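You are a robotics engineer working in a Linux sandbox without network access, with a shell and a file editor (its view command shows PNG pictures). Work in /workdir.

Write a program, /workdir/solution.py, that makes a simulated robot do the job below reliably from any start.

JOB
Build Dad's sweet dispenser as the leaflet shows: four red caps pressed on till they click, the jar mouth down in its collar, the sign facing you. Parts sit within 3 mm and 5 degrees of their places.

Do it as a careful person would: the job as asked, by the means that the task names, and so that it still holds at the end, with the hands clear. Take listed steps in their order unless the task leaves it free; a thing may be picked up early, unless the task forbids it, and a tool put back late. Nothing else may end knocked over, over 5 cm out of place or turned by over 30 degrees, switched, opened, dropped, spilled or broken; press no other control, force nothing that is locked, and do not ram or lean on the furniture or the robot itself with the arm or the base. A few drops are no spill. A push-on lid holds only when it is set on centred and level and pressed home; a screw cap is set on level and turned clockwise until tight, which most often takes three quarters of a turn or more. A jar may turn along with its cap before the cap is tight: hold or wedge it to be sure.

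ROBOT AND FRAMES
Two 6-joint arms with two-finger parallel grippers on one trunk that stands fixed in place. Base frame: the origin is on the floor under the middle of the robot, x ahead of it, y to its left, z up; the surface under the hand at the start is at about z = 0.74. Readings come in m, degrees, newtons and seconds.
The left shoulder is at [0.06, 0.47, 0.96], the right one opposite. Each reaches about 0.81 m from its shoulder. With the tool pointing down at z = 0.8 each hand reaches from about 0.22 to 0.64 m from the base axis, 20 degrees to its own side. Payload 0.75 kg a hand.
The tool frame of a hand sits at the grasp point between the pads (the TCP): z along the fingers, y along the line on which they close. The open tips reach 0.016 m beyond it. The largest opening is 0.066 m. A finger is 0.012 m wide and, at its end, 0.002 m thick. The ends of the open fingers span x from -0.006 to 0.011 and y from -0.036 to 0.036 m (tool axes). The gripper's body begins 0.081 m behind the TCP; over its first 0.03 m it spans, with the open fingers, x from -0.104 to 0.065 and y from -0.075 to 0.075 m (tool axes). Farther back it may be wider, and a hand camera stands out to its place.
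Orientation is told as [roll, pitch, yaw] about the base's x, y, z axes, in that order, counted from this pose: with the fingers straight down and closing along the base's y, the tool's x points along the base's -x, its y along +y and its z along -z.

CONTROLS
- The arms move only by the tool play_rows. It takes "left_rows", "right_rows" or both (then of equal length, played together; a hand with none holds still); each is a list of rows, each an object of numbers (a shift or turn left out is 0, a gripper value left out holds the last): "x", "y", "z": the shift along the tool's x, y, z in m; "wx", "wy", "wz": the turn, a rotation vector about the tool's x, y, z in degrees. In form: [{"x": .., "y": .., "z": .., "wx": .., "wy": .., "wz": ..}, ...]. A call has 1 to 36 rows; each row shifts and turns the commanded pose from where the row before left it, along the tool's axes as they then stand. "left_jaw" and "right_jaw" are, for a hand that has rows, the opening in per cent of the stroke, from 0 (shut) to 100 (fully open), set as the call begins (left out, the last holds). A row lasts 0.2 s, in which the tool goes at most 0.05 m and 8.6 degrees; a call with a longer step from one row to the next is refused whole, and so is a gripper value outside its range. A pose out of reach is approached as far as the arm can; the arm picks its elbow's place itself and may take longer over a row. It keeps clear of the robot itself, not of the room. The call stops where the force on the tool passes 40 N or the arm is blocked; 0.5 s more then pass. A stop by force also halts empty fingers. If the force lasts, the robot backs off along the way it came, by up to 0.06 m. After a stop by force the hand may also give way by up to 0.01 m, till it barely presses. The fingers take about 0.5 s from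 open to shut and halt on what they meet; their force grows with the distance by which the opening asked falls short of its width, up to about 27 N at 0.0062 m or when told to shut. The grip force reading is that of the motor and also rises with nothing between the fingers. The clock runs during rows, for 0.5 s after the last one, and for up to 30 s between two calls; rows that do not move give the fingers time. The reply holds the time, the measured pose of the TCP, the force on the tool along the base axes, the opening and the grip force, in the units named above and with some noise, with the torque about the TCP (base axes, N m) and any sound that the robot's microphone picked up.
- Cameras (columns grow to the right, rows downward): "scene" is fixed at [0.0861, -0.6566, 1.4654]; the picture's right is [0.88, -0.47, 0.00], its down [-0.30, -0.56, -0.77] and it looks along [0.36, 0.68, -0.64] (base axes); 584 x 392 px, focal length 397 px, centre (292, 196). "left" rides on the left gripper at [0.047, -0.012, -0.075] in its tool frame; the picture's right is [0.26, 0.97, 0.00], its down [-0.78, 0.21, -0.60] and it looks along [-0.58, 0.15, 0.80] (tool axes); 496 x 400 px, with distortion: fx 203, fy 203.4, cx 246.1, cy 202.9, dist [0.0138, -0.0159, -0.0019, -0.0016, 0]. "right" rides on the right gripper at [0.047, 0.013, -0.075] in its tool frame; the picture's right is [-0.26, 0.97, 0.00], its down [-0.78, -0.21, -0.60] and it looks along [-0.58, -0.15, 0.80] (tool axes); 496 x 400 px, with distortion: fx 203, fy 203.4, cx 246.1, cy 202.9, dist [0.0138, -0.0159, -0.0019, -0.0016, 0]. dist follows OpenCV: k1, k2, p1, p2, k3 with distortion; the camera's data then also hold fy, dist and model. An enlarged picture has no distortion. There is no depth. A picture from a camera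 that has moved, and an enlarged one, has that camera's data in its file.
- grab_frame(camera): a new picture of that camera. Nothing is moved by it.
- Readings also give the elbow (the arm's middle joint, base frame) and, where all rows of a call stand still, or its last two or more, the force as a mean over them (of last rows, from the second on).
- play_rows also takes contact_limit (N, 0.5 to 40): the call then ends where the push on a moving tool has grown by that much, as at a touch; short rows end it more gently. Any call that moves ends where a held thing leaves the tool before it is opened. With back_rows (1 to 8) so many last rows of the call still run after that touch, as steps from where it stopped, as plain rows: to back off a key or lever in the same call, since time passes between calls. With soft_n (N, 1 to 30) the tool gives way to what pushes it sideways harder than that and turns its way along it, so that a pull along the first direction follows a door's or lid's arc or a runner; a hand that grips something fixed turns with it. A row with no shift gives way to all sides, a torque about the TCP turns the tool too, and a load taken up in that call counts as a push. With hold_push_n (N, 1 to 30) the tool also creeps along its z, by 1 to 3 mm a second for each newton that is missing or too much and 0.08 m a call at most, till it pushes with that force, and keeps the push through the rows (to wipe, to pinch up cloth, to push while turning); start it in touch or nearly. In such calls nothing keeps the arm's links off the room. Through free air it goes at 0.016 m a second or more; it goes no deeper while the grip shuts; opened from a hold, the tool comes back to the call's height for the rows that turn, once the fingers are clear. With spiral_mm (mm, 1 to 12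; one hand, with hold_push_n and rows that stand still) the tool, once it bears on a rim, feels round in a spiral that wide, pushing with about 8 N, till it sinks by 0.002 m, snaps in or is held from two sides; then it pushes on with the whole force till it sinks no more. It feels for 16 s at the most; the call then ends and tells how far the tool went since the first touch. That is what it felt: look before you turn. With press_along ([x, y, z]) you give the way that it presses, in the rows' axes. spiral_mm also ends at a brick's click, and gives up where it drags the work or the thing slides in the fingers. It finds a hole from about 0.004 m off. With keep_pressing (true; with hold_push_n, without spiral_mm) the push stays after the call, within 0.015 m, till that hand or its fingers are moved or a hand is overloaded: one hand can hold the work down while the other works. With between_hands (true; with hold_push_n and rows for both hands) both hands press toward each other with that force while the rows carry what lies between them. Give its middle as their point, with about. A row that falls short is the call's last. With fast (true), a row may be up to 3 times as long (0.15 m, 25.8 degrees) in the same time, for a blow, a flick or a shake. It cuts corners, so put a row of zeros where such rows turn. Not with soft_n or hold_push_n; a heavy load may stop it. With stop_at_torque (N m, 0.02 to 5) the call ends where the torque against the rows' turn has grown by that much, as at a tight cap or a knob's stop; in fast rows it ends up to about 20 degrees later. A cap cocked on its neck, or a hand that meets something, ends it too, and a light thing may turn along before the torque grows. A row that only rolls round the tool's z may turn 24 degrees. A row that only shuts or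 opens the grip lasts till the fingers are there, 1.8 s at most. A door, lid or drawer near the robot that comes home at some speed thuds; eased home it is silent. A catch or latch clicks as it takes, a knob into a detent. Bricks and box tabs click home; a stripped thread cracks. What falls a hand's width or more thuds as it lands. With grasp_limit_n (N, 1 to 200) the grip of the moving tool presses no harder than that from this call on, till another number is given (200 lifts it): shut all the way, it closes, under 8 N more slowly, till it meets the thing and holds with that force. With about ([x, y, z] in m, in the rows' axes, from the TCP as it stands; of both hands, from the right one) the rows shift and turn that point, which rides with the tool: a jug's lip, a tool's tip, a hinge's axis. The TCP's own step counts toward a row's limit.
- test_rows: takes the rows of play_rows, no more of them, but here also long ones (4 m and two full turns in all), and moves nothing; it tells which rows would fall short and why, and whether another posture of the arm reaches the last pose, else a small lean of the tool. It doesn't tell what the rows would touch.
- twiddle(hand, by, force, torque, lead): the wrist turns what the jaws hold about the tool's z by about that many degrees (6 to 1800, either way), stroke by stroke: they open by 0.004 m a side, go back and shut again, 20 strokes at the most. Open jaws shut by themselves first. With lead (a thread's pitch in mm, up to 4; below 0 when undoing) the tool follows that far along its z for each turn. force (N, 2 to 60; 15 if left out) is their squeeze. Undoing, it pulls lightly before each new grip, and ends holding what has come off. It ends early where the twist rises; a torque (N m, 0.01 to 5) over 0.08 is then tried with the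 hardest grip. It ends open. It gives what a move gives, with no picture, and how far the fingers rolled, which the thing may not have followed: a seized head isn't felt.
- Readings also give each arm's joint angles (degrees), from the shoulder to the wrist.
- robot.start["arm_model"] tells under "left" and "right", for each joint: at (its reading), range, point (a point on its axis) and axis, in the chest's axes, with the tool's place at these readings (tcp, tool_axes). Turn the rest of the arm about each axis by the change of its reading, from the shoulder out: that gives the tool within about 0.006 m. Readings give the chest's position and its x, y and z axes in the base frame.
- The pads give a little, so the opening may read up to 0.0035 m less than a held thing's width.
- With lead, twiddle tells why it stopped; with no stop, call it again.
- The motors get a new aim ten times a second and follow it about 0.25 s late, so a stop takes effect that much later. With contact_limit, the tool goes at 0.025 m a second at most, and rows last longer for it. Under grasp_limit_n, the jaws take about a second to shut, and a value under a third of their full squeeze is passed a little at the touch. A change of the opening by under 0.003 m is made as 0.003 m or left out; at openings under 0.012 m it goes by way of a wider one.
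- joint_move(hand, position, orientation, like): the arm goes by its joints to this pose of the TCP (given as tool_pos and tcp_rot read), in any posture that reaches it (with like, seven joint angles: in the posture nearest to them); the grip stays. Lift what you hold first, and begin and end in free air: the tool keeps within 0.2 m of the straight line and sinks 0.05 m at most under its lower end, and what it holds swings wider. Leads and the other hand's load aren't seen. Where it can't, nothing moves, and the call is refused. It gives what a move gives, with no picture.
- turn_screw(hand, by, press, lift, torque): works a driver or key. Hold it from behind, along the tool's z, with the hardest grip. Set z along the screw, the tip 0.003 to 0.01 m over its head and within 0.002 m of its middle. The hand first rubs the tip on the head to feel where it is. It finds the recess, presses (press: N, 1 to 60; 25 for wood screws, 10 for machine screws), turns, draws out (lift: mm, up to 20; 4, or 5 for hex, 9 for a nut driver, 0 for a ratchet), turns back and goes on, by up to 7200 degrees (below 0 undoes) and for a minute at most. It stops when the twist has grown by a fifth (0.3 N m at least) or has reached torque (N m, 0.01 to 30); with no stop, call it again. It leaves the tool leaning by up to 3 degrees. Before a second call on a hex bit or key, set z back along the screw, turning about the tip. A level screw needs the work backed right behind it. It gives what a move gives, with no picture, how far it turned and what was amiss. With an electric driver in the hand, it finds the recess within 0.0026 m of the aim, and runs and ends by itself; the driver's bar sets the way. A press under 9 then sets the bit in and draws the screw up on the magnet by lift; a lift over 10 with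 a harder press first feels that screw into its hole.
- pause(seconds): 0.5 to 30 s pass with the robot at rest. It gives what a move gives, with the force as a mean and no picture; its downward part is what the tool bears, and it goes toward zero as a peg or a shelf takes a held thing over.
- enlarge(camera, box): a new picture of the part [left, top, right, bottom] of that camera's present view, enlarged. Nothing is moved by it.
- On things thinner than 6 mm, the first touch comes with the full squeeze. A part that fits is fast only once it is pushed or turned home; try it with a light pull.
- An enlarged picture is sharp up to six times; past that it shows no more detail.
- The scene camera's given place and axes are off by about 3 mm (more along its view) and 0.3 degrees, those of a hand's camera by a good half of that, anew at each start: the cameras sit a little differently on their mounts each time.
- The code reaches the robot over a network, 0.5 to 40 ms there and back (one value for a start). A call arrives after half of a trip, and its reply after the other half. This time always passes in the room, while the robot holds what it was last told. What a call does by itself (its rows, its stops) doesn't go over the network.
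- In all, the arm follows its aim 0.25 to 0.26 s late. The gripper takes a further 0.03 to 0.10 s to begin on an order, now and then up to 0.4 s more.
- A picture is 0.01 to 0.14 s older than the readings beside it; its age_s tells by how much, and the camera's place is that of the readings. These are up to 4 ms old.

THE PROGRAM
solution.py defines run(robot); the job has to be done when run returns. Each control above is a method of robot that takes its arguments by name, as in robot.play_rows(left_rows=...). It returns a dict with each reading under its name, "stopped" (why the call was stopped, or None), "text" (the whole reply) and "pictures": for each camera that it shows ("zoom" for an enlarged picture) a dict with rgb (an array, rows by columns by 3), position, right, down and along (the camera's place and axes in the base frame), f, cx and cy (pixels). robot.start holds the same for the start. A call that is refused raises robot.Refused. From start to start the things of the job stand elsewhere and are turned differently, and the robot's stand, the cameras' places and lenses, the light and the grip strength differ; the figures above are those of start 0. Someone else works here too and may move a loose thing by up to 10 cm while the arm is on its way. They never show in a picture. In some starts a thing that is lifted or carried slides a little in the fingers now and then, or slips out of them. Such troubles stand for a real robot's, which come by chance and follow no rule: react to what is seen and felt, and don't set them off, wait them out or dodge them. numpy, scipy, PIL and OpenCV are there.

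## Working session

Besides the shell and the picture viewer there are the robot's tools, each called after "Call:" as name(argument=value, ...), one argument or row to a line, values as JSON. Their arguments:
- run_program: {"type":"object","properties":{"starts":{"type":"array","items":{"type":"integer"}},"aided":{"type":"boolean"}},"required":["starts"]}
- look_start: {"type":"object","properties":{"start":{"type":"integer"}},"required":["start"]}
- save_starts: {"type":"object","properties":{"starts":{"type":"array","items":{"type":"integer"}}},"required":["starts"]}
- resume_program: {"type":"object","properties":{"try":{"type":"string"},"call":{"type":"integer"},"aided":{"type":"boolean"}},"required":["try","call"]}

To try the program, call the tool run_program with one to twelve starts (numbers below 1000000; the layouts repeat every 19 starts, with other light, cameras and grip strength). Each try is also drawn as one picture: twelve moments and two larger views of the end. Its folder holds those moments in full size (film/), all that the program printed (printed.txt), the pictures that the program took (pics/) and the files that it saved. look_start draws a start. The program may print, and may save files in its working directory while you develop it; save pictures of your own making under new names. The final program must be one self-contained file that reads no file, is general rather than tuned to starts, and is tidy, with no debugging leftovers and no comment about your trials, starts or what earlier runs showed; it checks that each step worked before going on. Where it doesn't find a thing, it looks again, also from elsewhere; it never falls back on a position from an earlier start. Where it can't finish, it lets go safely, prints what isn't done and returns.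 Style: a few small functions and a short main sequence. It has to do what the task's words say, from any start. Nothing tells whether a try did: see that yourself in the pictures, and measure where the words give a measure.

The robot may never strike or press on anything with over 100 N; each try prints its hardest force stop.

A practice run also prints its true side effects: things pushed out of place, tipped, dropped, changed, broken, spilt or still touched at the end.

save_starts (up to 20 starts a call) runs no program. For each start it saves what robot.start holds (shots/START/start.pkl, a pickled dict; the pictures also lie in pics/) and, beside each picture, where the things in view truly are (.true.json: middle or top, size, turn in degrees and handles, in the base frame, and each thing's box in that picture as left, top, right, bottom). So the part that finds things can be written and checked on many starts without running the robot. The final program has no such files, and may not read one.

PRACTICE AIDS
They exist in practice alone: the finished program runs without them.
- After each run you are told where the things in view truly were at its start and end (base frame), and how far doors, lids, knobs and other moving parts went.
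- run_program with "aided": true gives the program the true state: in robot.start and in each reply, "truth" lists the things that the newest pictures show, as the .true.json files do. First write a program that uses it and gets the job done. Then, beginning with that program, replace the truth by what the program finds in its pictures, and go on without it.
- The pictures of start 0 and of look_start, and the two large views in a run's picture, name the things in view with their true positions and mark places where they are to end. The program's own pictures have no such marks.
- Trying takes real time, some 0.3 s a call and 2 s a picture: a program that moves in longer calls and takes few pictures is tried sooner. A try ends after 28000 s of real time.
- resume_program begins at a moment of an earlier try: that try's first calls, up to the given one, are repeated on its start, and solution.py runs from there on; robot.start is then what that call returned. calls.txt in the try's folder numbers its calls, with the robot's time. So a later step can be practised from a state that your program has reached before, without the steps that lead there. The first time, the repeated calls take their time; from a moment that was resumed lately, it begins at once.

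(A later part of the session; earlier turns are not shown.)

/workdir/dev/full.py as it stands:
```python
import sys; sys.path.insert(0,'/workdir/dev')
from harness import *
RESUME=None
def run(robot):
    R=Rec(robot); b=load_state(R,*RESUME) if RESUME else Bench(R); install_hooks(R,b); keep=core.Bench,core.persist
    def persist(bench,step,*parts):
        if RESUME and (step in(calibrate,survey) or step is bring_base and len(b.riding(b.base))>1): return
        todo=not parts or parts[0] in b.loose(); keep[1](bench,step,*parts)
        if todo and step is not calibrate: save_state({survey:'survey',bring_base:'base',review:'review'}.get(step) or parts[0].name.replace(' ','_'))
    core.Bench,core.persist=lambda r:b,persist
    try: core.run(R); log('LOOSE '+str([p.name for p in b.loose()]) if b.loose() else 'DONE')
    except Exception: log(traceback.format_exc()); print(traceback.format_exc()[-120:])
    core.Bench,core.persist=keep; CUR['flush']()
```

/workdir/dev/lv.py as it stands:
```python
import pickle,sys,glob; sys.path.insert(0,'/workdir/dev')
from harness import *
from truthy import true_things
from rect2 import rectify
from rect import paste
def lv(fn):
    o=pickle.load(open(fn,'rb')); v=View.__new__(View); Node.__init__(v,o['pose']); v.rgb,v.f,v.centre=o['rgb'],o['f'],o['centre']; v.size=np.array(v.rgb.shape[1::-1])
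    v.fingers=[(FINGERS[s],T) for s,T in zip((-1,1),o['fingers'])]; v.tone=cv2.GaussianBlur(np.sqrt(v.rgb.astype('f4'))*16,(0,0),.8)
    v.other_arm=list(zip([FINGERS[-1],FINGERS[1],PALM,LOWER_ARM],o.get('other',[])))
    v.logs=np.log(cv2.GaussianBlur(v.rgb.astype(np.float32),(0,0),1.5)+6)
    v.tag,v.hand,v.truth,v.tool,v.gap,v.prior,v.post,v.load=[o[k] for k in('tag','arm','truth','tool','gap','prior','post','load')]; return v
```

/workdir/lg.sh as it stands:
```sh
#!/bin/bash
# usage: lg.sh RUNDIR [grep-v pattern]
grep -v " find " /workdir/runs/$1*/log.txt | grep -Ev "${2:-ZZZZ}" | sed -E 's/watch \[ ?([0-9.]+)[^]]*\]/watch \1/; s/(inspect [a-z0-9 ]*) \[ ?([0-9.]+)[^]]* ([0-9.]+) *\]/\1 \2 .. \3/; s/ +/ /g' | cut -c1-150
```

```bash
cd /workdir && cat cl.sh res.sh && ls runs/056_start147 && cat runs/056_start147/printed.txt && ls runs/056_start147/pics | sed -n '1,400p' | tr '\n' ' '
```

```text
#!/bin/bash
# compact log: cl.sh RUN [from] [to] ; creeps on one line
./lg.sh $1 "${4:-align|lower| gap}" | awk -v a=${2:-0} -v b=${3:-99999} '{n=substr($1,2)+0; if($1 ~ /^#/) cur=n} cur<a||cur>b{next} /creep/{gsub(/[\[\]]/," "); printf "%s|%.0f,%.0f,%s ",$3,$4,$5,$6; c=1; next} {if(c) print ""; c=0; print}' | sed -E 's/-0\.? /0 /g; s/-0,/0,/g; s/\. / /g'
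#!/bin/bash
# res.sh RUNDIR TAG : make solution.py resume from that state; prints the call number
S=${1##*start}; sed "s#^RESUME=None#RESUME=(\"/workdir/runs/$1/state_$2.pkl\",$S)#" dev/full.py > solution.py; grep "== state $2 " runs/$1/log.txt
calls.txt
film
film.png
pics
printed.txt
solution.py
Mishap: the top plate does not go in
Mishap: the base is not where it was
Mishap: the top plate does not go in
Mishap: the top plate does not go in
Mishap: the top plate does not go in
Mishap: the top plate does not go in
Mishap: no grip takes the top plate to its place
Stopped: no grip takes the top plate to its place
Mishap: no grip takes the top plate to its place
Mishap: no grip takes the top plate to its place
Mishap: no grip takes the top plate to its place
Mishap: no grip takes the top plate to its place
Not in place: top plate, cap 1, cap 2, cap 3, cap 4, jar, dish, sign
000_left.json 000_left.png 000_right.json 000_right.png 000_scene.json 000_scene.png 005_zoom.json 005_zoom.png 008_zoom.json 008_zoom.png 010_zoom.json 010_zoom.png 013_zoom.json 013_zoom.png 015_zoom.json 015_zoom.png 018_zoom.json 018_zoom.png 020_zoom.json 020_zoom.png 023_zoom.json 023_zoom.png 027_zoom.json 027_zoom.png 030_zoom.json 030_zoom.png 032_zoom.json 032_zoom.png 035_zoom.json 035_zoom.png 037_zoom.json 037_zoom.png 040_zoom.json 040_zoom.png 042_zoom.json 042_zoom.png 046_zoom.json 046_zoom.png 049_zoom.json 049_zoom.png 052_zoom.json 052_zoom.png 056_zoom.json 056_zoom.png 059_zoom.json 059_zoom.png 061_zoom.json 061_zoom.png 064_zoom.json 064_zoom.png 066_zoom.json 066_zoom.png 069_zoom.json 069_zoom.png 071_zoom.json 071_zoom.png 080_zoom.json 080_zoom.png 084_zoom.json 084_zoom.png 090_zoom.json 090_zoom.png 092_zoom.json 092_zoom.png 1012_zoom.json 1012_zoom.png 1013_zoom.json 1013_zoom.png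 1017_zoom.json 1017_zoom.png 1018_zoom.json 1018_zoom.png 102_zoom.json 102_zoom.png 1040_zoom.json 1040_zoom.png 1041_zoom.json 1041_zoom.png 1053_zoom.json 1053_zoom.png 1055_zoom.json 1055_zoom.png 1057_zoom.json 1057_zoom.png 1059_zoom.json 1059_zoom.png 1061_zoom.json 1061_zoom.png 1063_zoom.json 1063_zoom.png 1065_zoom.json 1065_zoom.png 1068_zoom.json 1068_zoom.png 106_zoom.json 106_zoom.png 1070_zoom.json 1070_zoom.png 1073_zoom.json 1073_zoom.png 109_zoom.json 109_zoom.png 1104_zoom.json 1104_zoom.png 1111_zoom.json 1111_zoom.png 1114_zoom.json 1114_zoom.png 1115_zoom.json 1115_zoom.png 1117_zoom.json 1117_zoom.png 1118_zoom.json 1118_zoom.png 112_zoom.json 112_zoom.png 1132_zoom.json 1132_zoom.png 1133_zoom.json 1133_zoom.png 1137_zoom.json 1137_zoom.png 1138_zoom.json 1138_zoom.png 1142_zoom.json 1142_zoom.png 1143_zoom.json 1143_zoom.png 1159_zoom.json 1159_zoom.png 1160_zoom.json 1160_zoom.png 1164_zoom.json 1164_zoom.png 1165_zoom.json 1165_zoom.png 1167_zoom.json 1167_zoom.png 1168_zoom.json 1168_zoom.png 1187_zoom.json 1187_zoom.png 1188_zoom.json 1188_zoom.png 118_zoom.json 118_zoom.png 1193_zoom.json 1193_zoom.png 1194_zoom.json 1194_zoom.png 120_zoom.json 120_zoom.png 1222_zoom.json 1222_zoom.png 1223_zoom.json 1223_zoom.png 1227_zoom.json 1227_zoom.png 1228_zoom.json 1228_zoom.png 1230_zoom.json 1230_zoom.png 1231_zoom.json 1231_zoom.png 1246_zoom.json 1246_zoom.png 1247_zoom.json 1247_zoom.png 1251_zoom.json 1251_zoom.png 1252_zoom.json 1252_zoom.png 1273_zoom.json 1273_zoom.png 1274_zoom.json 1274_zoom.png 1287_zoom.json 1287_zoom.png 129_zoom.json 129_zoom.png 1305_zoom.json 1305_zoom.png 1313_zoom.json 1313_zoom.png 1316_zoom.json 1316_zoom.png 1317_zoom.json 1317_zoom.png 1319_zoom.json 1319_zoom.png 1320_zoom.json 1320_zoom.png 1336_zoom.json 1336_zoom.png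 1337_zoom.json 1337_zoom.png 133_zoom.json 133_zoom.png 1341_zoom.json 1341_zoom.png 1342_zoom.json 1342_zoom.png 1357_zoom.json 1357_zoom.png 1358_zoom.json 1358_zoom.png 1362_zoom.json 1362_zoom.png 1363_zoom.json 1363_zoom.png 1365_zoom.json 1365_zoom.png 1366_zoom.json 1366_zoom.png 136_zoom.json 136_zoom.png 1381_zoom.json 1381_zoom.png 1382_zoom.json 1382_zoom.png 1386_zoom.json 1386_zoom.png 1387_zoom.json 1387_zoom.png 1403_zoom.json 1403_zoom.png 1404_zoom.json 1404_zoom.png 1408_zoom.json 1408_zoom.png 1409_zoom.json 1409_zoom.png 1411_zoom.json 1411_zoom.png 1412_zoom.json 1412_zoom.png 1426_zoom.json 1426_zoom.png 1427_zoom.json 1427_zoom.png 142_zoom.json 142_zoom.png 1431_zoom.json 1431_zoom.png 1432_zoom.json 1432_zoom.png 1447_zoom.json 1447_zoom.png 1448_zoom.json 1448_zoom.png 1462_zoom.json 1462_zoom.png 1463_zoom.json 1463_zoom.png 1465_zoom.json 1465_zoom.png 1466_zoom.json 1466_zoom.png 146_zoom.json 146_zoom.png 1482_zoom.json 1482_zoom.png 1483_zoom.json 1483_zoom.png 1487_zoom.json 1487_zoom.png 1488_zoom.json 1488_zoom.png 1500_zoom.json 1500_zoom.png 1501_zoom.json 1501_zoom.png 1505_zoom.json 1505_zoom.png 1506_zoom.json 1506_zoom.png 1508_zoom.json 1508_zoom.png 1509_zoom.json 1509_zoom.png 1524_zoom.json 1524_zoom.png 1525_zoom.json 1525_zoom.png 1530_zoom.json 1530_zoom.png 1531_zoom.json 1531_zoom.png 1546_zoom.json 1546_zoom.png 1547_zoom.json 1547_zoom.png 154_zoom.json 154_zoom.png 1551_zoom.json 1551_zoom.png 1552_zoom.json 1552_zoom.png 1554_zoom.json 1554_zoom.png 1555_zoom.json 1555_zoom.png 1566_zoom.json 1566_zoom.png 1567_zoom.json 1567_zoom.png 1571_zoom.json 1571_zoom.png 1572_zoom.json 1572_zoom.png 157_zoom.json 157_zoom.png 1589_zoom.json 1589_zoom.png 158_zoom.json 158_zoom.png 1590_zoom.json 1590_zoom.png 160_zoom.json 160_zoom.png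 161_zoom.json 161_zoom.png 173_zoom.json 173_zoom.png 174_zoom.json 174_zoom.png 179_zoom.json 179_zoom.png 180_zoom.json 180_zoom.png 186_zoom.json 186_zoom.png 187_zoom.json 187_zoom.png 191_zoom.json 191_zoom.png 198_zoom.json 198_zoom.png 203_zoom.json 203_zoom.png 204_zoom.json 204_zoom.png 206_zoom.json 206_zoom.png 207_zoom.json 207_zoom.png 217_zoom.json 217_zoom.png 218_zoom.json 218_zoom.png 228_zoom.json 228_zoom.png 229_zoom.json 229_zoom.png 234_zoom.json 234_zoom.png 235_zoom.json 235_zoom.png 239_zoom.json 239_zoom.png 247_zoom.json 247_zoom.png 251_zoom.json 251_zoom.png 252_zoom.json 252_zoom.png 254_zoom.json 254_zoom.png 255_zoom.json 255_zoom.png 267_zoom.json 267_zoom.png 268_zoom.json 268_zoom.png 275_zoom.json 275_zoom.png 276_zoom.json 276_zoom.png 281_zoom.json 281_zoom.png 282_zoom.json 282_zoom.png 287_zoom.json 287_zoom.png 294_zoom.json 294_zoom.png 298_zoom.json 298_zoom.png 299_zoom.json 299_zoom.png 301_zoom.json 301_zoom.png 302_zoom.json 302_zoom.png 314_zoom.json 314_zoom.png 315_zoom.json 315_zoom.png 332_zoom.json 332_zoom.png 
```

```bash
cd /workdir && cat src/p5_plan.py
```

```text
# ------------------------------------------------------------------------------------ getting about

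ROOMY = 18.0


class Bench:
    """The robot's arms and everything that stands before them."""

    def __init__(self, robot):
        self.arms = [Arm(robot, "left"), Arm(robot, "right")]
        self.arms[0].other, self.arms[1].other = self.arms[::-1]
        self.base, self.parts = Thing("base", BASE), leaflet_parts()
        self.trays = [Thing("woodwork tray", WOODWORK_TRAY), Thing("fittings tray", FITTINGS_TRAY)]

    def tray_of(self, part):
        return self.trays[part.kind not in WOODWORK]

    def known(self):
        return [t for t in [self.base] + self.trays + self.parts if t.local is not None]

    def riding(self, root):
        """The base or a tray, and the parts that sit in it."""
        return [t for t in self.known() if root in t.chain()]

    def loose(self):
        """The parts that are not yet in the dispenser."""
        return [part for part in self.parts if part.parent is not self.base]

    def standing(self, but=()):
        """Shapes and poses of the things that no hand holds."""
        return [(t.shape, t.pose) for t in self.known() if t not in but and all(t is not a.load for a in self.arms)]

    def floor(self, points):
        """The height of the surface under each point."""
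        heights = np.full(len(points), TABLE)
        for thing, half, top in [(t, (146, 141), TRAY_FLOOR) for t in self.trays] + [(self.base, (100, 85), BASE_THICK)]:
            if thing.local is not None:
                heights[(np.abs(apply(inv(thing.pose), points)[:, :2]) < half).all(1)] = TABLE + top
        return heights

    def upright(self, part):
        """The pose in which a part would stand right under where it is."""
        height = self.floor(part.pose[None, :3, 3])[0] - part.shape.corners[:, 2].min()
        return flat(*part.pose[:2, 3], height, yaw_of(part.pose))

    def seats(self, part):
        """A part's place in the dispenser, in each turn that will do."""
        kind = part.kind
        return [Seat(part.seat @ pose(turn=Z * twin), self.base, kind.depth, HOSTS.get(kind, BASE)) for twin in kind.twins]

    def slots(self, part):
        """The places in a tray's rack that fit a part."""
        tray, yaws = self.tray_of(part), (0, 180) if part.kind is BOARD else (0,)
        return [Seat(flat(*slot, yaw), tray, RACK_DEPTH, tray.kind) for slot in RACK_SLOTS.get(part.kind, []) for yaw in yaws]

    def settle(self, thing):
        """Count a part as being in a slot or in its seat if it stands there; a cap is only home once it has clicked."""
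        seats = self.seats(thing) if thing in self.parts and thing.kind is not CAP else []
        for seat, reach in [(slot, 7) for slot in self.slots(thing)] + [(seat, 3) for seat in seats]:
            off = six(inv(seat.pose) @ thing.pose)
            if norm(off[:3]) < reach and norm(off[3:]) < 8:
                thing.put(seat.pose, seat.parent)

    def level_base(self):
        """Forget the slight tilt and height by which close looks make up for the errors of one posture."""
        self.base.put(flat(*self.base.pose[:2, 3], TABLE + BASE_THICK, yaw_of(self.base.pose)))


def clearance(moving, standing, enough=30.0):
    """The least distance between two lists of (shape, pose), and of the first from the table."""
    least = min([enough] + [apply(A, a.corners)[:, 2].min() - TABLE for a, A in moving])
    for (a, A), (b, B) in itertools.product(moving, standing):
        if least > 0 and norm(apply(A, a.middle) - apply(B, b.middle)) - a.radius - b.radius < least:
            T = inv(A) @ B
            for one, points in ((a, apply(T, b.points)), (b, apply(inv(T), a.points))):
                points = points[norm(points - one.middle) < one.radius + least]
                least = min(least, one.distance(points).min()) if len(points) else least
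    return least


def swept(arm, joints):
    """The arm's body and its load at these joint angles."""
    load = [(arm.load.shape, arm.tool_at(joints) @ arm.carried)] if arm.load else []
    return arm.body(joints, arm.gap) + load


def path_is_clear(arm, path, standing, margin):
    for a, b in zip(path, path[1:]):
        count = int(np.abs(b - a) @ [10, 10, 8, 4, 4, 2] / 30) + 1
        if any(clearance(swept(arm, a + (b - a) * k / count), standing, margin) < margin for k in range(1, count + 1)):
            return False
    return True


def obstacles(bench, arm):
    return bench.standing() + swept(arm.other, arm.other.joints)


def way_out(bench, arm, T):
    """The pose, on a straight line from a tight place, at which the arm and its load have room."""
    standing = obstacles(bench, arm)
    sides = [pose(turn=Z * yaw)[:3, :3] @ unit(Z + 0.5 * X) for yaw in range(0, 360, 45)]
    best = (clearance(swept(arm, arm.solve(T)), standing, ROOMY), T)
    ways, least = [Z, -T[:3, 2]] + sides, 0.8 * best[0] - 0.3
    if best[0] < 0.5:
        ways, least = ways[:1 if arm.load else 2], -np.inf
    ways = [(0.0, way) for way in ways]
    for distance in range(8, 150, 8):
        if best[0] >= ROOMY:
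            break
        poses = [(total, way, pose(distance * way) @ T) for total, way in ways]
        tried = [(clearance(swept(arm, arm.solve(P)), standing, ROOMY), total, way, P) for total, way, P in poses if arm.room(P) > 1]
        tried = sorted((t for t in tried if t[0] > least), key=lambda t: -t[0] - t[1])[:3]
        ways = [(total + room, way) for room, total, way, _ in tried]
        best = max([best] + [(room, P) for room, _, _, P in tried], key=lambda b: b[0])
    return best[1]


def travel(bench, arm, T):
    """Go to a roomy tool pose by the lowest way that keeps clear of everything, if need be drawn back at both ends."""
    ends, standing = [way_out(bench, arm, arm.pose), T], obstacles(bench, arm)
    start, end = [arm.solve(E) for E in ends]
    margin = max(min(clearance(swept(arm, q), standing, ROOMY) for q in (start, end)) - 2, 2)
    for needed, back, height in itertools.product((margin, margin / 2), (0, 60, 120), (0, 30, 60, 100, 150, 200, 260)):
        outer = [backed(E, back) for E in ends]
        level = min(E[2, 3] for E in outer) + height
        vias = outer[:bool(back)] + [raised(E, level - E[2, 3]) for E in outer if level > E[2, 3]] + outer[1:1 + bool(back)]
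        path = [start] + [np.clip(arm.solve(via), JOINT_LOW, JOINT_HIGH) for via in vias] + [end]
        if path_is_clear(arm, path, standing, needed):
            return arm.follow(path, 25 if arm.load else 40)
    raise Stuck("no clear way for the %s arm" % arm.name)


def go_to(bench, arm, T):
    """Go to a tool pose, the last stretch in a straight line if it is a tight place."""
    outside = way_out(bench, arm, T)
    travel(bench, arm, outside)
    if outside is not T:
        arm.slide(T)


def park(bench, arm):
    T = flat(270, 430 * arm.side, 1120) @ DOWN
    if norm(arm.pose[:3, 3] - T[:3, 3]) > 30:
        travel(bench, arm, T)


def lookout(arm, point, distance, lean, sideways, roll):
    """The tool pose whose camera sees a point past the fingers, leaning towards the shoulder and sideways."""
    away = point - arm.shoulder[:3, 3]
    T = flat(*point, np.degrees(np.arctan2(away[1], away[0]))) @ pose(turn=(sideways, -lean, 0)) @ DOWN
    return T @ pose((0, 0, -distance), Z * roll) @ pose(turn=Y * 16) @ pose(-arm.eye[:3, 3])


def go_and_see(bench, arm, point, distance, lean=15, sideways=0, roll=0):
    """Go to the lookout with the least added lean that the arm reaches; False if there is none."""
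    for more in range(0, 45, 5):
        T = lookout(arm, np.asarray(point, float), distance, lean + more, sideways, roll)
        if arm.room(T) > 6 and clearance(arm.body(arm.solve(T), arm.gap), bench.standing()) > 25:
            travel(bench, arm, T)
            return True
    return False


# ------------------------------------------------------------------------------------ calibration

CALIBRATION_VIEWS = [(20, 0, 0), (10, 20, 70), (40, -10, 80), (15, -25, 10), (35, -20, -70), (5, 5, -85), (35, 25, -10)]


def solve_errors(bench, sightings):
    """Find both arms' errors and the base's place from camera poses seen from the base; gives the misfits."""
    def misfit(values):
        base, rows = flat(*values[:2], TABLE + BASE_THICK, values[2]), []
        for arm, told_joints, seen in sightings:
            errors = values[3:].reshape(2, -1)[bench.arms.index(arm)]
            rows.append(six(inv(arm.camera_for(told_joints, errors)) @ base @ seen) / np.repeat([0.6, 0.13], 3))
        return np.r_[np.ravel(rows), values[3:] / np.tile(Arm.ERROR_SPREAD, 2)]

    guess = np.r_[bench.base.pose[:2, 3], yaw_of(bench.base.pose), bench.arms[0].errors, bench.arms[1].errors]
    values = least_squares(misfit, guess, loss="soft_l1", f_scale=2.0, max_nfev=25).x
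    bench.base.put(flat(*values[:2], TABLE + BASE_THICK, values[2]))
    for arm, errors in zip(bench.arms, values[3:].reshape(2, -1)):
        arm.set_errors(errors)
    return np.abs(misfit(values)[:6 * len(sightings)]).reshape(-1, 6).max(1)


def spot_base(bench, arm):
    """Find the base from high up, before the arm's errors are known."""
    base, top = bench.base, TABLE + BASE_THICK
    for x, y, roll in ((490, -20, 0), (490, -20, 60), (490, -120, -50), (490, 80, 20)):
        if go_and_see(bench, arm, (x, y, top), 400, 20, 0, roll):
            view = arm.picture(box(240, 240, 0) + (x, y, top), 1.0)
            turns = [flat(x, y, top, yaw) for yaw in range(0, 360, 6)]
            if best_fit(view, base, rank_poses(view, base, turns, grid(210, 6), 4, 8), (20, 20, 15, 4, 4, 5)) > 0.7:
                return solve_errors(bench, [(arm, view.told_joints, inv(base.pose) @ view.pose)])
            base.local = None
    raise Stuck("the base is not to be seen")


def sight_base(bench, arm, reach):
    """A list with the camera's pose as seen from the base, or an empty one."""
    base, expected = bench.base, bench.base.pose
    view = arm.picture(base.corners, 1.1 + reach / 100)
    turns = [expected @ pose(turn=Z * yaw) for yaw in span(reach / 6, 2.5)]
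    score = best_fit(view, base, rank_poses(view, base, turns, grid(reach, 2.5), 3, 3), (20, 20, 20, 5, 5, 5))
    score = min(score, fit([view], [base], {base: (20, 20, 20, 5, 5, 5)}))
    seen = inv(base.pose) @ view.pose
    base.put(expected)
    return [(arm, view.told_joints, seen)] if score > 0.75 else []


def calibrate(bench):
    """Look at the base from several sides with each hand, and work out the errors of the arms' readings."""
    bench.base.local = None
    for arm in bench.arms:
        park(bench, arm)
        arm.set_errors(np.zeros(18))
    spot_base(bench, bench.arms[0])
    sightings = []
    for arm in bench.arms:
        count = 0
        for k, (lean, sideways, roll) in enumerate(CALIBRATION_VIEWS * 2):
            if count < 7 and go_and_see(bench, arm, bench.base.middle, 270 + 4 * k, lean, sideways, roll):
                sightings += sight_base(bench, arm, 50 if count < 2 else 20)
                misfits = solve_errors(bench, sightings) if sightings else []
                if count > 3 and max(misfits) > 4:
                    del sightings[np.argmax(misfits)]
                count = sum(s[0] is arm for s in sightings)
        if count < 5:
            raise Stuck("the %s arm could not be calibrated" % arm.name)
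        park(bench, arm)
    note("calibrated", solve_errors(bench, sightings))
    if np.sort(solve_errors(bench, sightings))[-2] > 4:
        raise Stuck("the pictures of the base do not agree")


# ------------------------------------------------------------------------------------ finding things

STANDING = (6, 6, 0.4, 0.4, 0.4, 6)
NEARLY = (1.5, 1.5, 1, 0.3, 0.3, 1)
AT_REST = (2, 2, 1.5, 0.3, 0.3, 0.5)
WIDE = (18, 13, 10, 7, 5, 3, 2, 1.5, 1.2)
SURE, LIKELY = 0.62, 0.66


def spread_for(view, point, step):
    """How many pixels half a step at this point makes."""
    return max(2.0, 0.6 * step * view.f / apply(inv(view.pose), point)[2])


def is_taken(bench, thing):
    """Whether a part stands where another one is known to be."""
    return thing in bench.parts and any(t is not thing and t in bench.parts and norm(t.middle - thing.middle) < 11 for t in bench.known())


def shows_most(bench, view, thing):
    return Edges(view, thing, [t for t in bench.known() if thing not in t.chain()]).shown > 0.55


def likeness(bench, views, thing):
    """How well the views bear out a thing where it stands; one view alone does not do."""
    T, scores = thing.pose, []
    for view in views:
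        if shows_most(bench, view, thing):
            score = fit([view], [thing], {thing: NEARLY}, bench.known(), (2.5, 2, 1.5, 1.2))
            scores.append(score * min(1.0, 0.5 + view.tinted(thing)))
            thing.put(T)
    return sum(scores) / max(len(scores), 1.6)


def standing_poses(bench, view, thing, centre, reach):
    """The likeliest poses of a thing that stands anywhere within reach of a point."""
    step = np.clip(thing.shape.radius / 8, 2.5, 5)
    shifts = grid(reach, step)
    if thing in bench.parts:
        shifts[:, 2] = bench.floor(shifts + centre) - TABLE
        shifts = shifts[shifts[:, 0] + centre[0] < bench.tray_of(thing).pose[0, 3] + 165]
        for other in (t for t in bench.parts if t.local is not None and t is not thing):
            shifts = shifts[norm(shifts[:, :2] + centre[:2] - other.middle[:2]) > 14]
    yaws = np.arange(0, 360 / len(thing.kind.twins), 15 if thing.kind.twins is ANY_TURN else 6)
    yaws = span(24, 3) - 90 if thing in bench.trays else yaws
    turns = [flat(*centre[:2], TABLE - thing.shape.corners[:, 2].min(), yaw) for yaw in yaws]
    return rank_poses(view, thing, turns, shifts, spread_for(view, centre, step), 3)


def guesses(bench, views, thing, centre, reach):
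    """Lists of (view, pose) to try, each with the likeness it needs: in the rack, where last seen, and anywhere."""
    if thing in bench.parts and bench.tray_of(thing).local is None:
        return
    if thing.kind in RACK_SLOTS:
        yield itertools.product(views, [slot.pose for slot in bench.slots(thing)]), LIKELY - 0.14 * thing.kind.clear
    if thing.local is not None:
        yield itertools.product(views, [thing.pose]), LIKELY
    if thing.kind not in SHEETS:
        yield [(view, T) for view in views for T in standing_poses(bench, view, thing, centre, reach)], LIKELY


def find(bench, views, thing, centre, reach):
    """Find a thing in the views of a place; False, with its pose as it was, unless they bear one out."""
    before = thing.local, thing.parent
    for tries, needed in guesses(bench, views, thing, centre, reach):
        fitted, scored = [], [(0.0, None)]
        for view, T in tries:
            thing.put(T)
            if not is_taken(bench, thing) and shows_most(bench, view, thing):
                fitted.append((fit([view], [thing], {thing: STANDING}, bench.known()), thing.pose))
        for _, T in sorted(fitted, key=lambda f: -f[0])[:4]:
            thing.put(T)
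            scored.append((likeness(bench, views, thing), T))
        score, T = max(scored, key=lambda s: s[0])
        note("  find", thing.name, "%.2f" % score, T is not None and six(T), np.array([s[0] for s in scored]) * 10)
        if score > needed:
            thing.put(T)
            bench.settle(thing)
            return True
        thing.local, thing.parent = before
    return False


def views_of(bench, arm, centre, reach):
    """Pictures of a place on the table from three sides."""
    views = []
    for sideways, roll in ((15, 35), (-15, -35), (0, 85), (0, 0), (0, -85)):
        if len(views) < 3 and go_and_see(bench, arm, centre, 150 + 1.3 * reach, 12, sideways * arm.side, roll * arm.side):
            views.append(arm.picture(rod(reach, 0, 40, centre), 1.0))
    return views


def find_at(bench, centre, reach, things):
    """Look for things round a point; gives those that are not there."""
    arm = min(bench.arms, key=lambda arm: (arm.load is not None, -arm.side * centre[1]))
    park(bench, arm.other)
    views = views_of(bench, arm, np.r_[centre[:2], TABLE], reach)
    return [thing for thing in things if not find(bench, views, thing, np.r_[centre[:2], TABLE], reach)]


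def search(bench, thing):
    """Look for a thing where it was last seen, and then all over the bench."""
    middle = np.mean([tray.pose[:3, 3] for tray in bench.trays], axis=0)
    near = (bench.tray_of(thing) if thing.local is None else thing).middle
    places = [middle + (x, y, 0) for y in (0, 200, -200, 400, -400) for x in (-80, 80)]
    for place in [near] + sorted(places, key=lambda place: norm(place - near)):
        if not find_at(bench, place, 225 if thing is bench.base else 140, [thing]):
            return
    raise Stuck("the %s is not to be found" % thing.name, thing)


def survey(bench):
    """Find the trays, the loose parts on them and the base."""
    middle = np.r_[np.mean([t.pose[:2, 3] for t in bench.known() if t not in bench.parts], axis=0), TABLE]
    taken = bench.riding(bench.base) + [arm.load for arm in bench.arms]
    for tray, kinds, side in zip(bench.trays, (WOODWORK, FITTINGS), (1, -1)):
        parts = [part for kind in kinds for part in bench.parts if part.kind is kind and part not in taken]
        for shift in ((-15, 0, 0), (-60, -50 * side, 0), (-15, 60 * side, 0)):
            find_at(bench, (middle + (-50, 290 * side, 0) if tray.local is None else tray.middle) + shift, 225, [tray] + parts)
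            parts = [part for part in parts if part.local is None]
            if tray.local is not None and not parts:
                break
        if tray.local is None:
            raise Stuck("the %s is not to be found" % tray.name)
    find_at(bench, np.mean([tray.middle for tray in bench.trays], axis=0), 225, [bench.base])


def look_again(bench, arm, thing, reach=14):
    """Refine a standing thing's pose from where the arm is; False if it is not there."""
    T, view = thing.pose, arm.picture(np.vstack([thing.corners + d for d in box(reach, reach, 0)]))
    if thing.kind.clear and thing.parent in bench.trays:
        return align(bench, view, thing.parent, thing.parent, AT_REST)
    turns = [T] if thing.kind.twins is ANY_TURN else [pose(T[:3, 3], Z * yaw) @ pose(-T[:3, 3]) @ T for yaw in span(reach, 3.5)]
    poses = [T] + rank_poses(view, thing, turns, grid(reach, 1.5), spread_for(view, thing.middle, 1.5), 2)
    score = best_fit(view, thing, poses, STANDING, bench.known())
    note("  look", thing.name, score * 10, six(inv(T) @ thing.pose))
    if score < SURE:
        thing.put(T, thing.parent)
    return score >= SURE


def align(bench, view, root, node, spreads):
    """Move a node until a view shows the base or a tray, with what sits in it, in place; False if it is not seen."""
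    results = [(SURE, node.local)]
    for blurs in (WIDE[3:], WIDE):
        if max(score for score, _ in results) < 0.85:
            node.local = results[0][1]
            things = [t for t in bench.riding(root) if not t.kind.clear]
            results.append((fit([view], things, {node: spreads}, bench.known(), blurs), node.local))
    score, node.local = max(results, key=lambda result: result[0])
    note("  align", np.array([r[0] for r in results[1:]]) * 10, six(inv(results[0][1]) @ node.local))
    return score > SURE
```

```bash
cd /workdir && ls runs/056_start147/pics | grep png | sed 's/_.*//' | sort -n | awk '$1>385 && $1<500' | tr '\n' ' '; echo; sed -n '1,3p' runs/056_start147/calls.txt; awk 'NR>=395 && NR<=490' runs/056_start147/calls.txt | cut -c1-220
```

```text
393 394 398 399 401 402 416 417 428 429 435 436 439 446 449 450 452 453 462 463 473 474 479 480 484 490 494 495 497 498 
1 3.8 s play_rows
2 7.5 s play_rows
3 11.7 s play_rows
395 788.4 s play_rows
396 789.7 s play_rows
397 791.0 s play_rows
398 792.4 s play_rows
399 794.7 s play_rows
400 794.7 s enlarge
401 800.2 s play_rows
402 806.0 s play_rows
403 806.1 s enlarge
404 806.1 s enlarge
405 808.8 s play_rows
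406 808.8 s enlarge
407 808.9 s enlarge
408 810.6 s play_rows
409 811.9 s play_rows
410 813.3 s play_rows
411 814.6 s play_rows
412 816.0 s play_rows
413 817.3 s play_rows
414 823.0 s play_rows
415 823.1 s enlarge
416 823.1 s enlarge
417 824.8 s play_rows
418 830.5 s play_rows
419 831.8 s play_rows
420 837.6 s play_rows
421 840.9 s play_rows
422 844.3 s play_rows
423 845.6 s play_rows
424 846.9 s play_rows
425 848.3 s play_rows
426 848.3 s enlarge
427 848.4 s enlarge
428 849.7 s play_rows
429 851.5 s play_rows
430 853.2 s play_rows
431 855.4 s play_rows
432 855.4 s enlarge
433 855.5 s enlarge
434 862.0 s play_rows
435 869.6 s play_rows
436 869.6 s enlarge
437 871.4 s play_rows
438 872.7 s play_rows
439 874.1 s play_rows
440 875.4 s play_rows
441 877.7 s play_rows
442 877.8 s enlarge
443 885.8 s play_rows
444 886.7 s play_rows
445 892.7 s play_rows
446 892.8 s enlarge
447 892.8 s enlarge
448 894.5 s play_rows
449 894.5 s enlarge
450 894.6 s enlarge
451 896.2 s play_rows
452 897.5 s play_rows
453 898.9 s play_rows
454 900.2 s play_rows
455 901.5 s play_rows
456 902.9 s play_rows
457 904.2 s play_rows
458 905.6 s play_rows
459 910.1 s play_rows
460 914.7 s play_rows
461 920.4 s play_rows
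462 926.1 s play_rows
463 931.9 s play_rows
464 937.6 s play_rows
465 943.4 s play_rows
466 949.1 s play_rows
467 949.1 s enlarge
468 949.2 s enlarge
469 950.6 s play_rows
470 951.9 s play_rows
471 953.5 s play_rows
472 953.5 s enlarge
473 953.6 s enlarge
474 955.2 s play_rows
475 956.6 s play_rows
476 957.9 s play_rows
477 959.3 s play_rows
478 960.6 s play_rows
479 961.9 s play_rows
480 963.3 s play_rows
481 964.6 s play_rows
482 966.0 s play_rows
483 970.5 s play_rows
484 976.2 s play_rows
485 983.2 s play_rows
486 990.1 s play_rows
487 997.1 s play_rows
488 1004.0 s play_rows
489 1004.0 s enlarge
490 1004.1 s enlarge
```

```bash
cd /workdir && cat dev/cap138.py | head -70; cat dev/rewatch.py | head -40; cat runs/056_start147/pics/462_zoom.json
```

```text
from revviews import *
import core
R='/workdir/runs/053_start138/pics/%d_zoom.png'
b=Bench(Fake(1)); 
def setbase(T):
    b.base.put(T)
    for p in b.parts:
        p.local=None
        if p.name not in('cap 4','jar','dish','sign'): p.put(b.base.pose@p.seat,b.base)
def locate(v,T0,big=True):
    things=[t for t in b.known() if not t.kind.clear]; v.local=T0; maps=v.edge_maps(4); E=[Edges(v,t,b.known()) for t in things]
    P=np.vstack([apply(e.thing.pose,e.thing.shape.points[e.ids]) for e in E]); A=np.vstack([e.thing.shape.along[e.ids]@e.thing.pose[:3,:3].T for e in E]); W=np.concatenate([e.thing.shape.length[e.ids] for e in E])
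    Pc=apply(inv(T0),P); nrm,sc=v.normals(Pc,A@T0[:3,:3]); h=np.round(np.arctan2(nrm[:,1],nrm[:,0])*HEADINGS/np.pi).astype(int)%HEADINGS; c=[]
    for r in itertools.product(span(10,.6),span(10,.6),span(10,2.5)):
        px=v.project(Pc@pose(turn=r)[:3,:3]); ok=v.inside(px); u,w=px[ok].round().astype(int).T
        c.append(((maps[h[ok],w,u]*(W*sc)[ok]).sum(),r))
    res=[]
    for _,r in sorted(c,reverse=True)[:12]:
        v.local=T0@pose(turn=r); fit([v],things,{v:(20,20,20,5,5,5)},b.known(),WIDE); fit([v],things,{v:(20,20,20,5,5,5)},b.known(),WIDE[2:]); res.append((fit([v],things,{v:(8,8,8,2,2,2)},b.known()),v.local))
    sc,v.local=max(res,key=lambda r:r[0]); return sc
if __name__=='__main__':
    setbase(flat(365,15,770,-90))
    out={}
    for n,hand in ((748,'right'),(749,'left')):
        v=mk(R%n,hand); v.fingers=[]; T0=v.pose; print(n,T0[:3,3],locate(v,T0),v.pose[:3,3],six(inv(T0)@v.pose)); out[n]=v
    cv2.imwrite('/tmp/o.png',np.hstack([overlay(v,b.known()) for v in out.values()])[...,::-1])
    pickle.dump({n:v.pose for n,v in out.items()},open('/tmp/c138.pkl','wb'))
from lv import *
from dry import Fake
def scene(v,which='prior'):
    b=Bench(Fake(1)); P=getattr(v,which)
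    b.base.put(P['base'])
    for t in b.trays: t.put(P[t.name])
    for p in b.parts:
        if p.name in P:
            T=P[p.name]; p.put(T)
            if any(norm(six(inv(s.pose)@T))<2 for s in b.seats(p)) and p.name!=v.load: p.put(T,b.base)
    return b
def replay(run,pairs,hold0=None):
    C=None
    for n in pairs:
        V=[lv(glob.glob('/workdir/runs/%s*/v/%03d.pkl'%(run,k))[0]) for k in (n,n+1)]
        b=scene(V[0]); a=[x for x in b.arms if x.name==V[0].hand][0]; part=[p for p in b.parts if p.name==V[0].load][0]
        a.local=V[0].tool; a.load=part; a.hold.local=pose(PAD)
        if C is None: C=inv(a.pose)@part.pose; C=hold0(C) if hold0 else C
        part.put(a.pose@C,a.hold)
        if n!=pairs[0] and carry: a.hold.local=H
        it=iter(V); a.picture=a.other.picture=lambda *x,**k:next(it); a.other.watching=True
        seat=min(b.seats(part),key=lambda s:norm(six(inv(s.pose)@part.pose)[3:])); out=[]
        core.note=lambda *x:out.append(x)
        watch(b,a,seat); H=a.hold.local
        print(n,[x[1] for x in out if 'in hand' in x[0]][0],six(inv(pose(PAD))@H),'at',six(inv(seat.pose)@part.pose))
def planar(C):
    y=C[1,:3]; k=np.argmax(abs(y)); want=np.sign(y[k])*Y; have=C[:3,k]; ax=np.degrees(np.cross(have,want)); return pose(PAD,ax)@pose(-PAD)@C
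if __name__=='__main__':
  for carry,sp in ((0,(3,1,3,1,3,1)),(0,(3,.5,3,.12,3,.12)),(1,(3,.5,3,.12,3,.12)),(1,(1.5,.3,1.5,.08,1.5,.08))):
    core.IN_HAND=sp; print(carry,sp); replay('034',[249,252,263,268,284,299,308],planar)
{"position": [0.4228, -0.0004, 1.0035], "right": [0.9751, -0.1809, -0.1288], "down": [-0.1621, -0.9763, 0.1438], "along": [-0.1518, -0.1194, -0.9812], "f": 389.7, "cx": 232.0, "cy": 250.8, "age_s": 0.023}
```

```bash
cd /workdir && cat src/p4_see.py
```

```text
# ------------------------------------------------------------------------------------ pictures

HEADINGS, TRUST = 12, 20


class View(Node):
    """A picture without distortion from a hand's camera; its pose is the camera's."""

    def __init__(self, data, arm):
        super().__init__(arm.pose @ arm.eye)
        self.rgb, self.f, self.centre = data["rgb"], data["f"], np.array([data["cx"], data["cy"]]) - 0.5
        self.size, self.told_joints = np.array(self.rgb.shape[1::-1]), arm.told_joints
        self.fingers = [(shape, inv(self.pose) @ T) for shape, T in fingers(arm.pose, arm.gap)]
        self.other_arm = [(shape, inv(self.pose) @ T) for shape, T in arm.other.body(arm.other.joints, arm.other.gap)]
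        self.logs = np.log(cv2.GaussianBlur(self.rgb.astype(np.float32), (0, 0), 1.5) + 6)
        self.tone = cv2.GaussianBlur(np.sqrt(self.rgb.astype(np.float32)) * 16, (0, 0), 0.8)

    def project(self, points):
        """Pixels of points that are given in the camera's frame."""
        return self.f * points[..., :2] / np.maximum(points[..., 2:], 1.0) + self.centre

    def inside(self, pixels, margin=3):
        return ((pixels > margin) & (pixels < self.size - 1 - margin)).all(-1)

    def normals(self, points, along):
        """Unit normals of edges in the picture, and their pixels for each mm of length."""
        tangent = self.project(points + 0.1 * along) - self.project(points - 0.1 * along)
        size = norm(tangent) + 1e-9
        return tangent[:, ::-1] * [1, -1] / size[:, None], size / 0.2

    def shows(self, points, blockers):
        """Which points of the camera's frame are hidden neither by a finger nor by one of these things."""
        seen = self.inside(self.project(points)) & (points[:, 2] > 10)
        covers = [(shape, T, 1.0) for shape, T in self.fingers] + [(shape, T, 2.5) for shape, T in self.other_arm]
        covers += [(t.shape, inv(self.pose) @ t.pose, -0.3 if t.seat is not None else -2.5) for t in blockers]
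        for shape, T, grow in covers:
            middle = apply(T, shape.middle)
            near = seen & (norm(np.cross(points, middle)) < (shape.radius + 2) * norm(points))
            if near.any():
                seen[near] = ~shape.hides(inv(T)[:3, 3], apply(inv(T), points[near]), grow)
        return seen

    def edges_near(self, pixels, normals, reach):
        """Offsets and strengths of the colour steps across each pixel."""
        s = np.arange(-reach - 2, reach + 2.1, 1.0)
        profile = 0
        for t in (-2, -1, 0, 1, 2):
            at = ((pixels + t * normals[:, ::-1] * [1, -1])[:, None] + s[:, None] * normals[:, None]).astype(np.float32)
            profile = profile + cv2.remap(self.tone, at[..., 0], at[..., 1], cv2.INTER_LINEAR, None, cv2.BORDER_REPLICATE)
        step = norm(profile[:, 2:] - profile[:, :-2]) / 10
        left, mid, right = step[:, :-2], step[:, 1:-1], step[:, 2:]
        offsets = s[2:-2] + np.clip(0.5 * (right - left) / np.maximum(2 * mid - left - right, 1e-6), -1, 1)
        return offsets, np.where((mid > left) & (mid >= right) & (mid > 1.5), mid, 0)

    def edge_maps(self, spread):
        """For each heading, how strong an edge of that heading lies within spread pixels."""
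        gx, gy = cv2.Sobel(self.tone, -1, 1, 0) / 8, cv2.Sobel(self.tone, -1, 0, 1) / 8
        xx, yy, xy = [cv2.GaussianBlur(g.sum(2), (0, 0), 1.0) for g in (gx * gx, gy * gy, gx * gy)]
        power, heading = np.sqrt(np.hypot(xx - yy, 2 * xy)), np.arctan2(2 * xy, xx - yy) / 2
        power = np.maximum(power - 1, 0)
        disc = cv2.getStructuringElement(cv2.MORPH_ELLIPSE, (2 * int(spread) + 1,) * 2)
        maps = [cv2.dilate(power / (power + 3) * np.cos(heading - k * np.pi / HEADINGS) ** 16, disc) for k in range(HEADINGS)]
        return np.array([cv2.GaussianBlur(m, (0, 0), 0.3 + spread / 2) for m in maps])

    def tinted(self, thing):
        """How well the picture has a thing's colour where it stands."""
        pixels = self.project(apply(inv(self.pose) @ thing.pose, thing.kind.patches))
        u, v = pixels[self.inside(pixels)].round().astype(int).T
        return thing.kind.colour(self.logs[v, u]).sum() / max(len(u), 1)

    def finger_mask(self):
        mask = np.zeros(self.rgb.shape[:2], np.uint8)
        for shape, T in self.fingers:
            points = apply(T, np.vstack([shape.points, shape.corners]))
            pixels = np.clip(self.project(points[points[:, 2] > 5]), -2e4, 2e4)
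            cv2.fillConvexPoly(mask, cv2.convexHull(pixels.astype(np.int32)), 1)
        return mask > 0


class Edges:
    """The points on a thing's edges that a view shows."""

    def __init__(self, view, thing, others):
        self.view, self.thing = view, thing
        C = inv(view.pose) @ thing.pose
        ids = thing.shape.outline(inv(C)[:3, 3])
        blockers = [t for t in others if t is not thing and t.local is not None and not t.kind.clear]
        self.ids = ids[view.shows(apply(C, thing.shape.points[ids]), blockers)]
        self.shown = len(self.ids) / max(len(ids), 1)

    def measure(self, blur):
        """Offsets to the nearest edges of the picture, their weights, and their gradients in the room."""
        view, shape = self.view, self.thing.shape
        C = inv(view.pose) @ self.thing.pose
        P = apply(C, shape.points[self.ids])
        normals, scale = view.normals(P, shape.along[self.ids] @ C[:3, :3].T)
        self.pixels = view.project(P)
        offsets, strength = view.edges_near(self.pixels, normals, int(2.2 * blur + 2))
        merit = strength / (strength + 4) * np.exp(-offsets**2 / (2 * blur**2))
        best = (np.arange(len(P)), merit.argmax(1))
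        self.share = np.minimum(shape.length[self.ids] * scale, 8) / 8
        self.support = np.clip(((strength * np.exp(-offsets**2 / 2.5)).max(1) - 1.3) / 2.2, 0, 1)
        gradient = np.c_[normals, -(normals * P[:, :2]).sum(1) / P[:, 2]] * view.f / P[:, 2:]
        return offsets[best], merit[best] * self.share, gradient @ view.pose[:3, :3].T


def agreement(edges):
    """The part of these model edges that the pictures bear out."""
    edges = [e for e in edges if len(e.ids) >= 5]
    for e in edges:
        e.measure(1.2)
    return float(sum((e.support * e.share).sum() for e in edges) / (sum(e.share.sum() for e in edges) + 1))


def fit(views, things, loose, others=(), blurs=(5, 4, 3, 2, 1.5, 1.2, 1.2)):
    """Move the loose nodes (node: six spreads) until the things' edges lie on those of the views.

    One thing in one view counts as TRUST measurements at most, as its errors go together. Gives the agreement.
    """
    nodes, moved = list(loose), np.zeros(6 * len(loose))
    stiffness = np.concatenate([1 / np.square(loose[n]) for n in nodes])
    for stage, blur in enumerate(blurs):
        if stage % 3 == 0:
            edges = [Edges(v, t, list(others) or things) for v in views for t in things]
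        H, g = np.diag(stiffness), -stiffness * moved
        for e in (e for e in edges if len(e.ids) >= 5):
            offsets, weights, gradient = e.measure(blur)
            points, J = apply(e.thing.pose, e.thing.shape.points[e.ids]), np.zeros((len(offsets), len(g)))
            for k, node in enumerate(nodes):
                sign, T = (node in e.thing.chain()) - (node is e.view), node.pose
                if sign:
                    lever = np.radians(np.cross(points - T[:3, 3], gradient))
                    J[:, 6 * k:6 * k + 6] = sign * np.c_[gradient @ T[:3, :3], lever @ T[:3, :3]]
            weights = weights / max(1.0, weights.sum() / TRUST) / max(1.0, blur / 1.5) ** 2
            H, g = H + J.T @ (J * weights[:, None]), g + J.T @ (weights * offsets)
        step = np.linalg.solve(H, g)
        moved += step
        for k, node in enumerate(nodes):
            node.local = node.local @ from_six(step[6 * k:6 * k + 6])
    return agreement(edges)


def rank_poses(view, thing, turns, shifts, spread, count):
    """The poses, each one of the turns moved by one of the shifts, that suit the picture best."""
    maps, hidden, colour = view.edge_maps(spread), view.finger_mask(), thing.kind.colour(view.logs)
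    shape, moves, found = thing.shape, (shifts @ view.pose[:3, :3]).astype(np.float32), []

    def mean_at(values, points, weights, moves):
        pixels = view.project(points.astype(np.float32)[None] + moves[:, None]) + 0.5
        u, v = [np.clip(pixels[..., k], 0, view.size[k] - 1).astype(int) for k in (0, 1)]
        seen = (view.inside(pixels) & ~hidden[v, u]) * weights
        return (values(v, u) * seen).sum(1) / np.maximum(seen.sum(1), 0.6 * weights.sum())

    for T in turns:
        C = inv(view.pose) @ T
        tinted = mean_at(lambda v, u: colour[v, u], apply(C, thing.kind.patches), np.ones(len(thing.kind.patches)), moves)
        kept = np.flatnonzero(tinted > 0.25)
        if len(kept):
            ids = shape.outline(inv(C)[:3, 3] - shifts[kept].mean(0) @ T[:3, :3], 160)
            P = apply(C, shape.points[ids])
            normals, scale = view.normals(P + moves[kept].mean(0), shape.along[ids] @ C[:3, :3].T)
            heading = np.round(np.arctan2(normals[:, 1], normals[:, 0]) * HEADINGS / np.pi).astype(int) % HEADINGS
            score = mean_at(lambda v, u: maps[heading, v, u], P, shape.length[ids] * scale, moves[kept]) * (0.4 + 0.6 * tinted[kept])
            found += [(score[k], pose(shifts[kept[k]]) @ T) for k in np.argsort(-score)[:2]]
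    return [T for _, T in sorted(found, key=lambda f: -f[0])[:count]]


def best_fit(view, thing, poses, spreads, others=()):
    """Fit a thing from each of these poses and leave it at the best; gives its agreement."""
    results = [(0.0, thing.local)]
    for T in poses:
        thing.put(T, thing.parent)
        results.append((fit([view], [thing], {thing: spreads}, others), thing.local))
    best, thing.local = max(results, key=lambda r: r[0])
    return best


def grid(reach, step):
    return np.array([(x, y, 0) for x in span(reach, step) for y in span(reach, step)], float)
```

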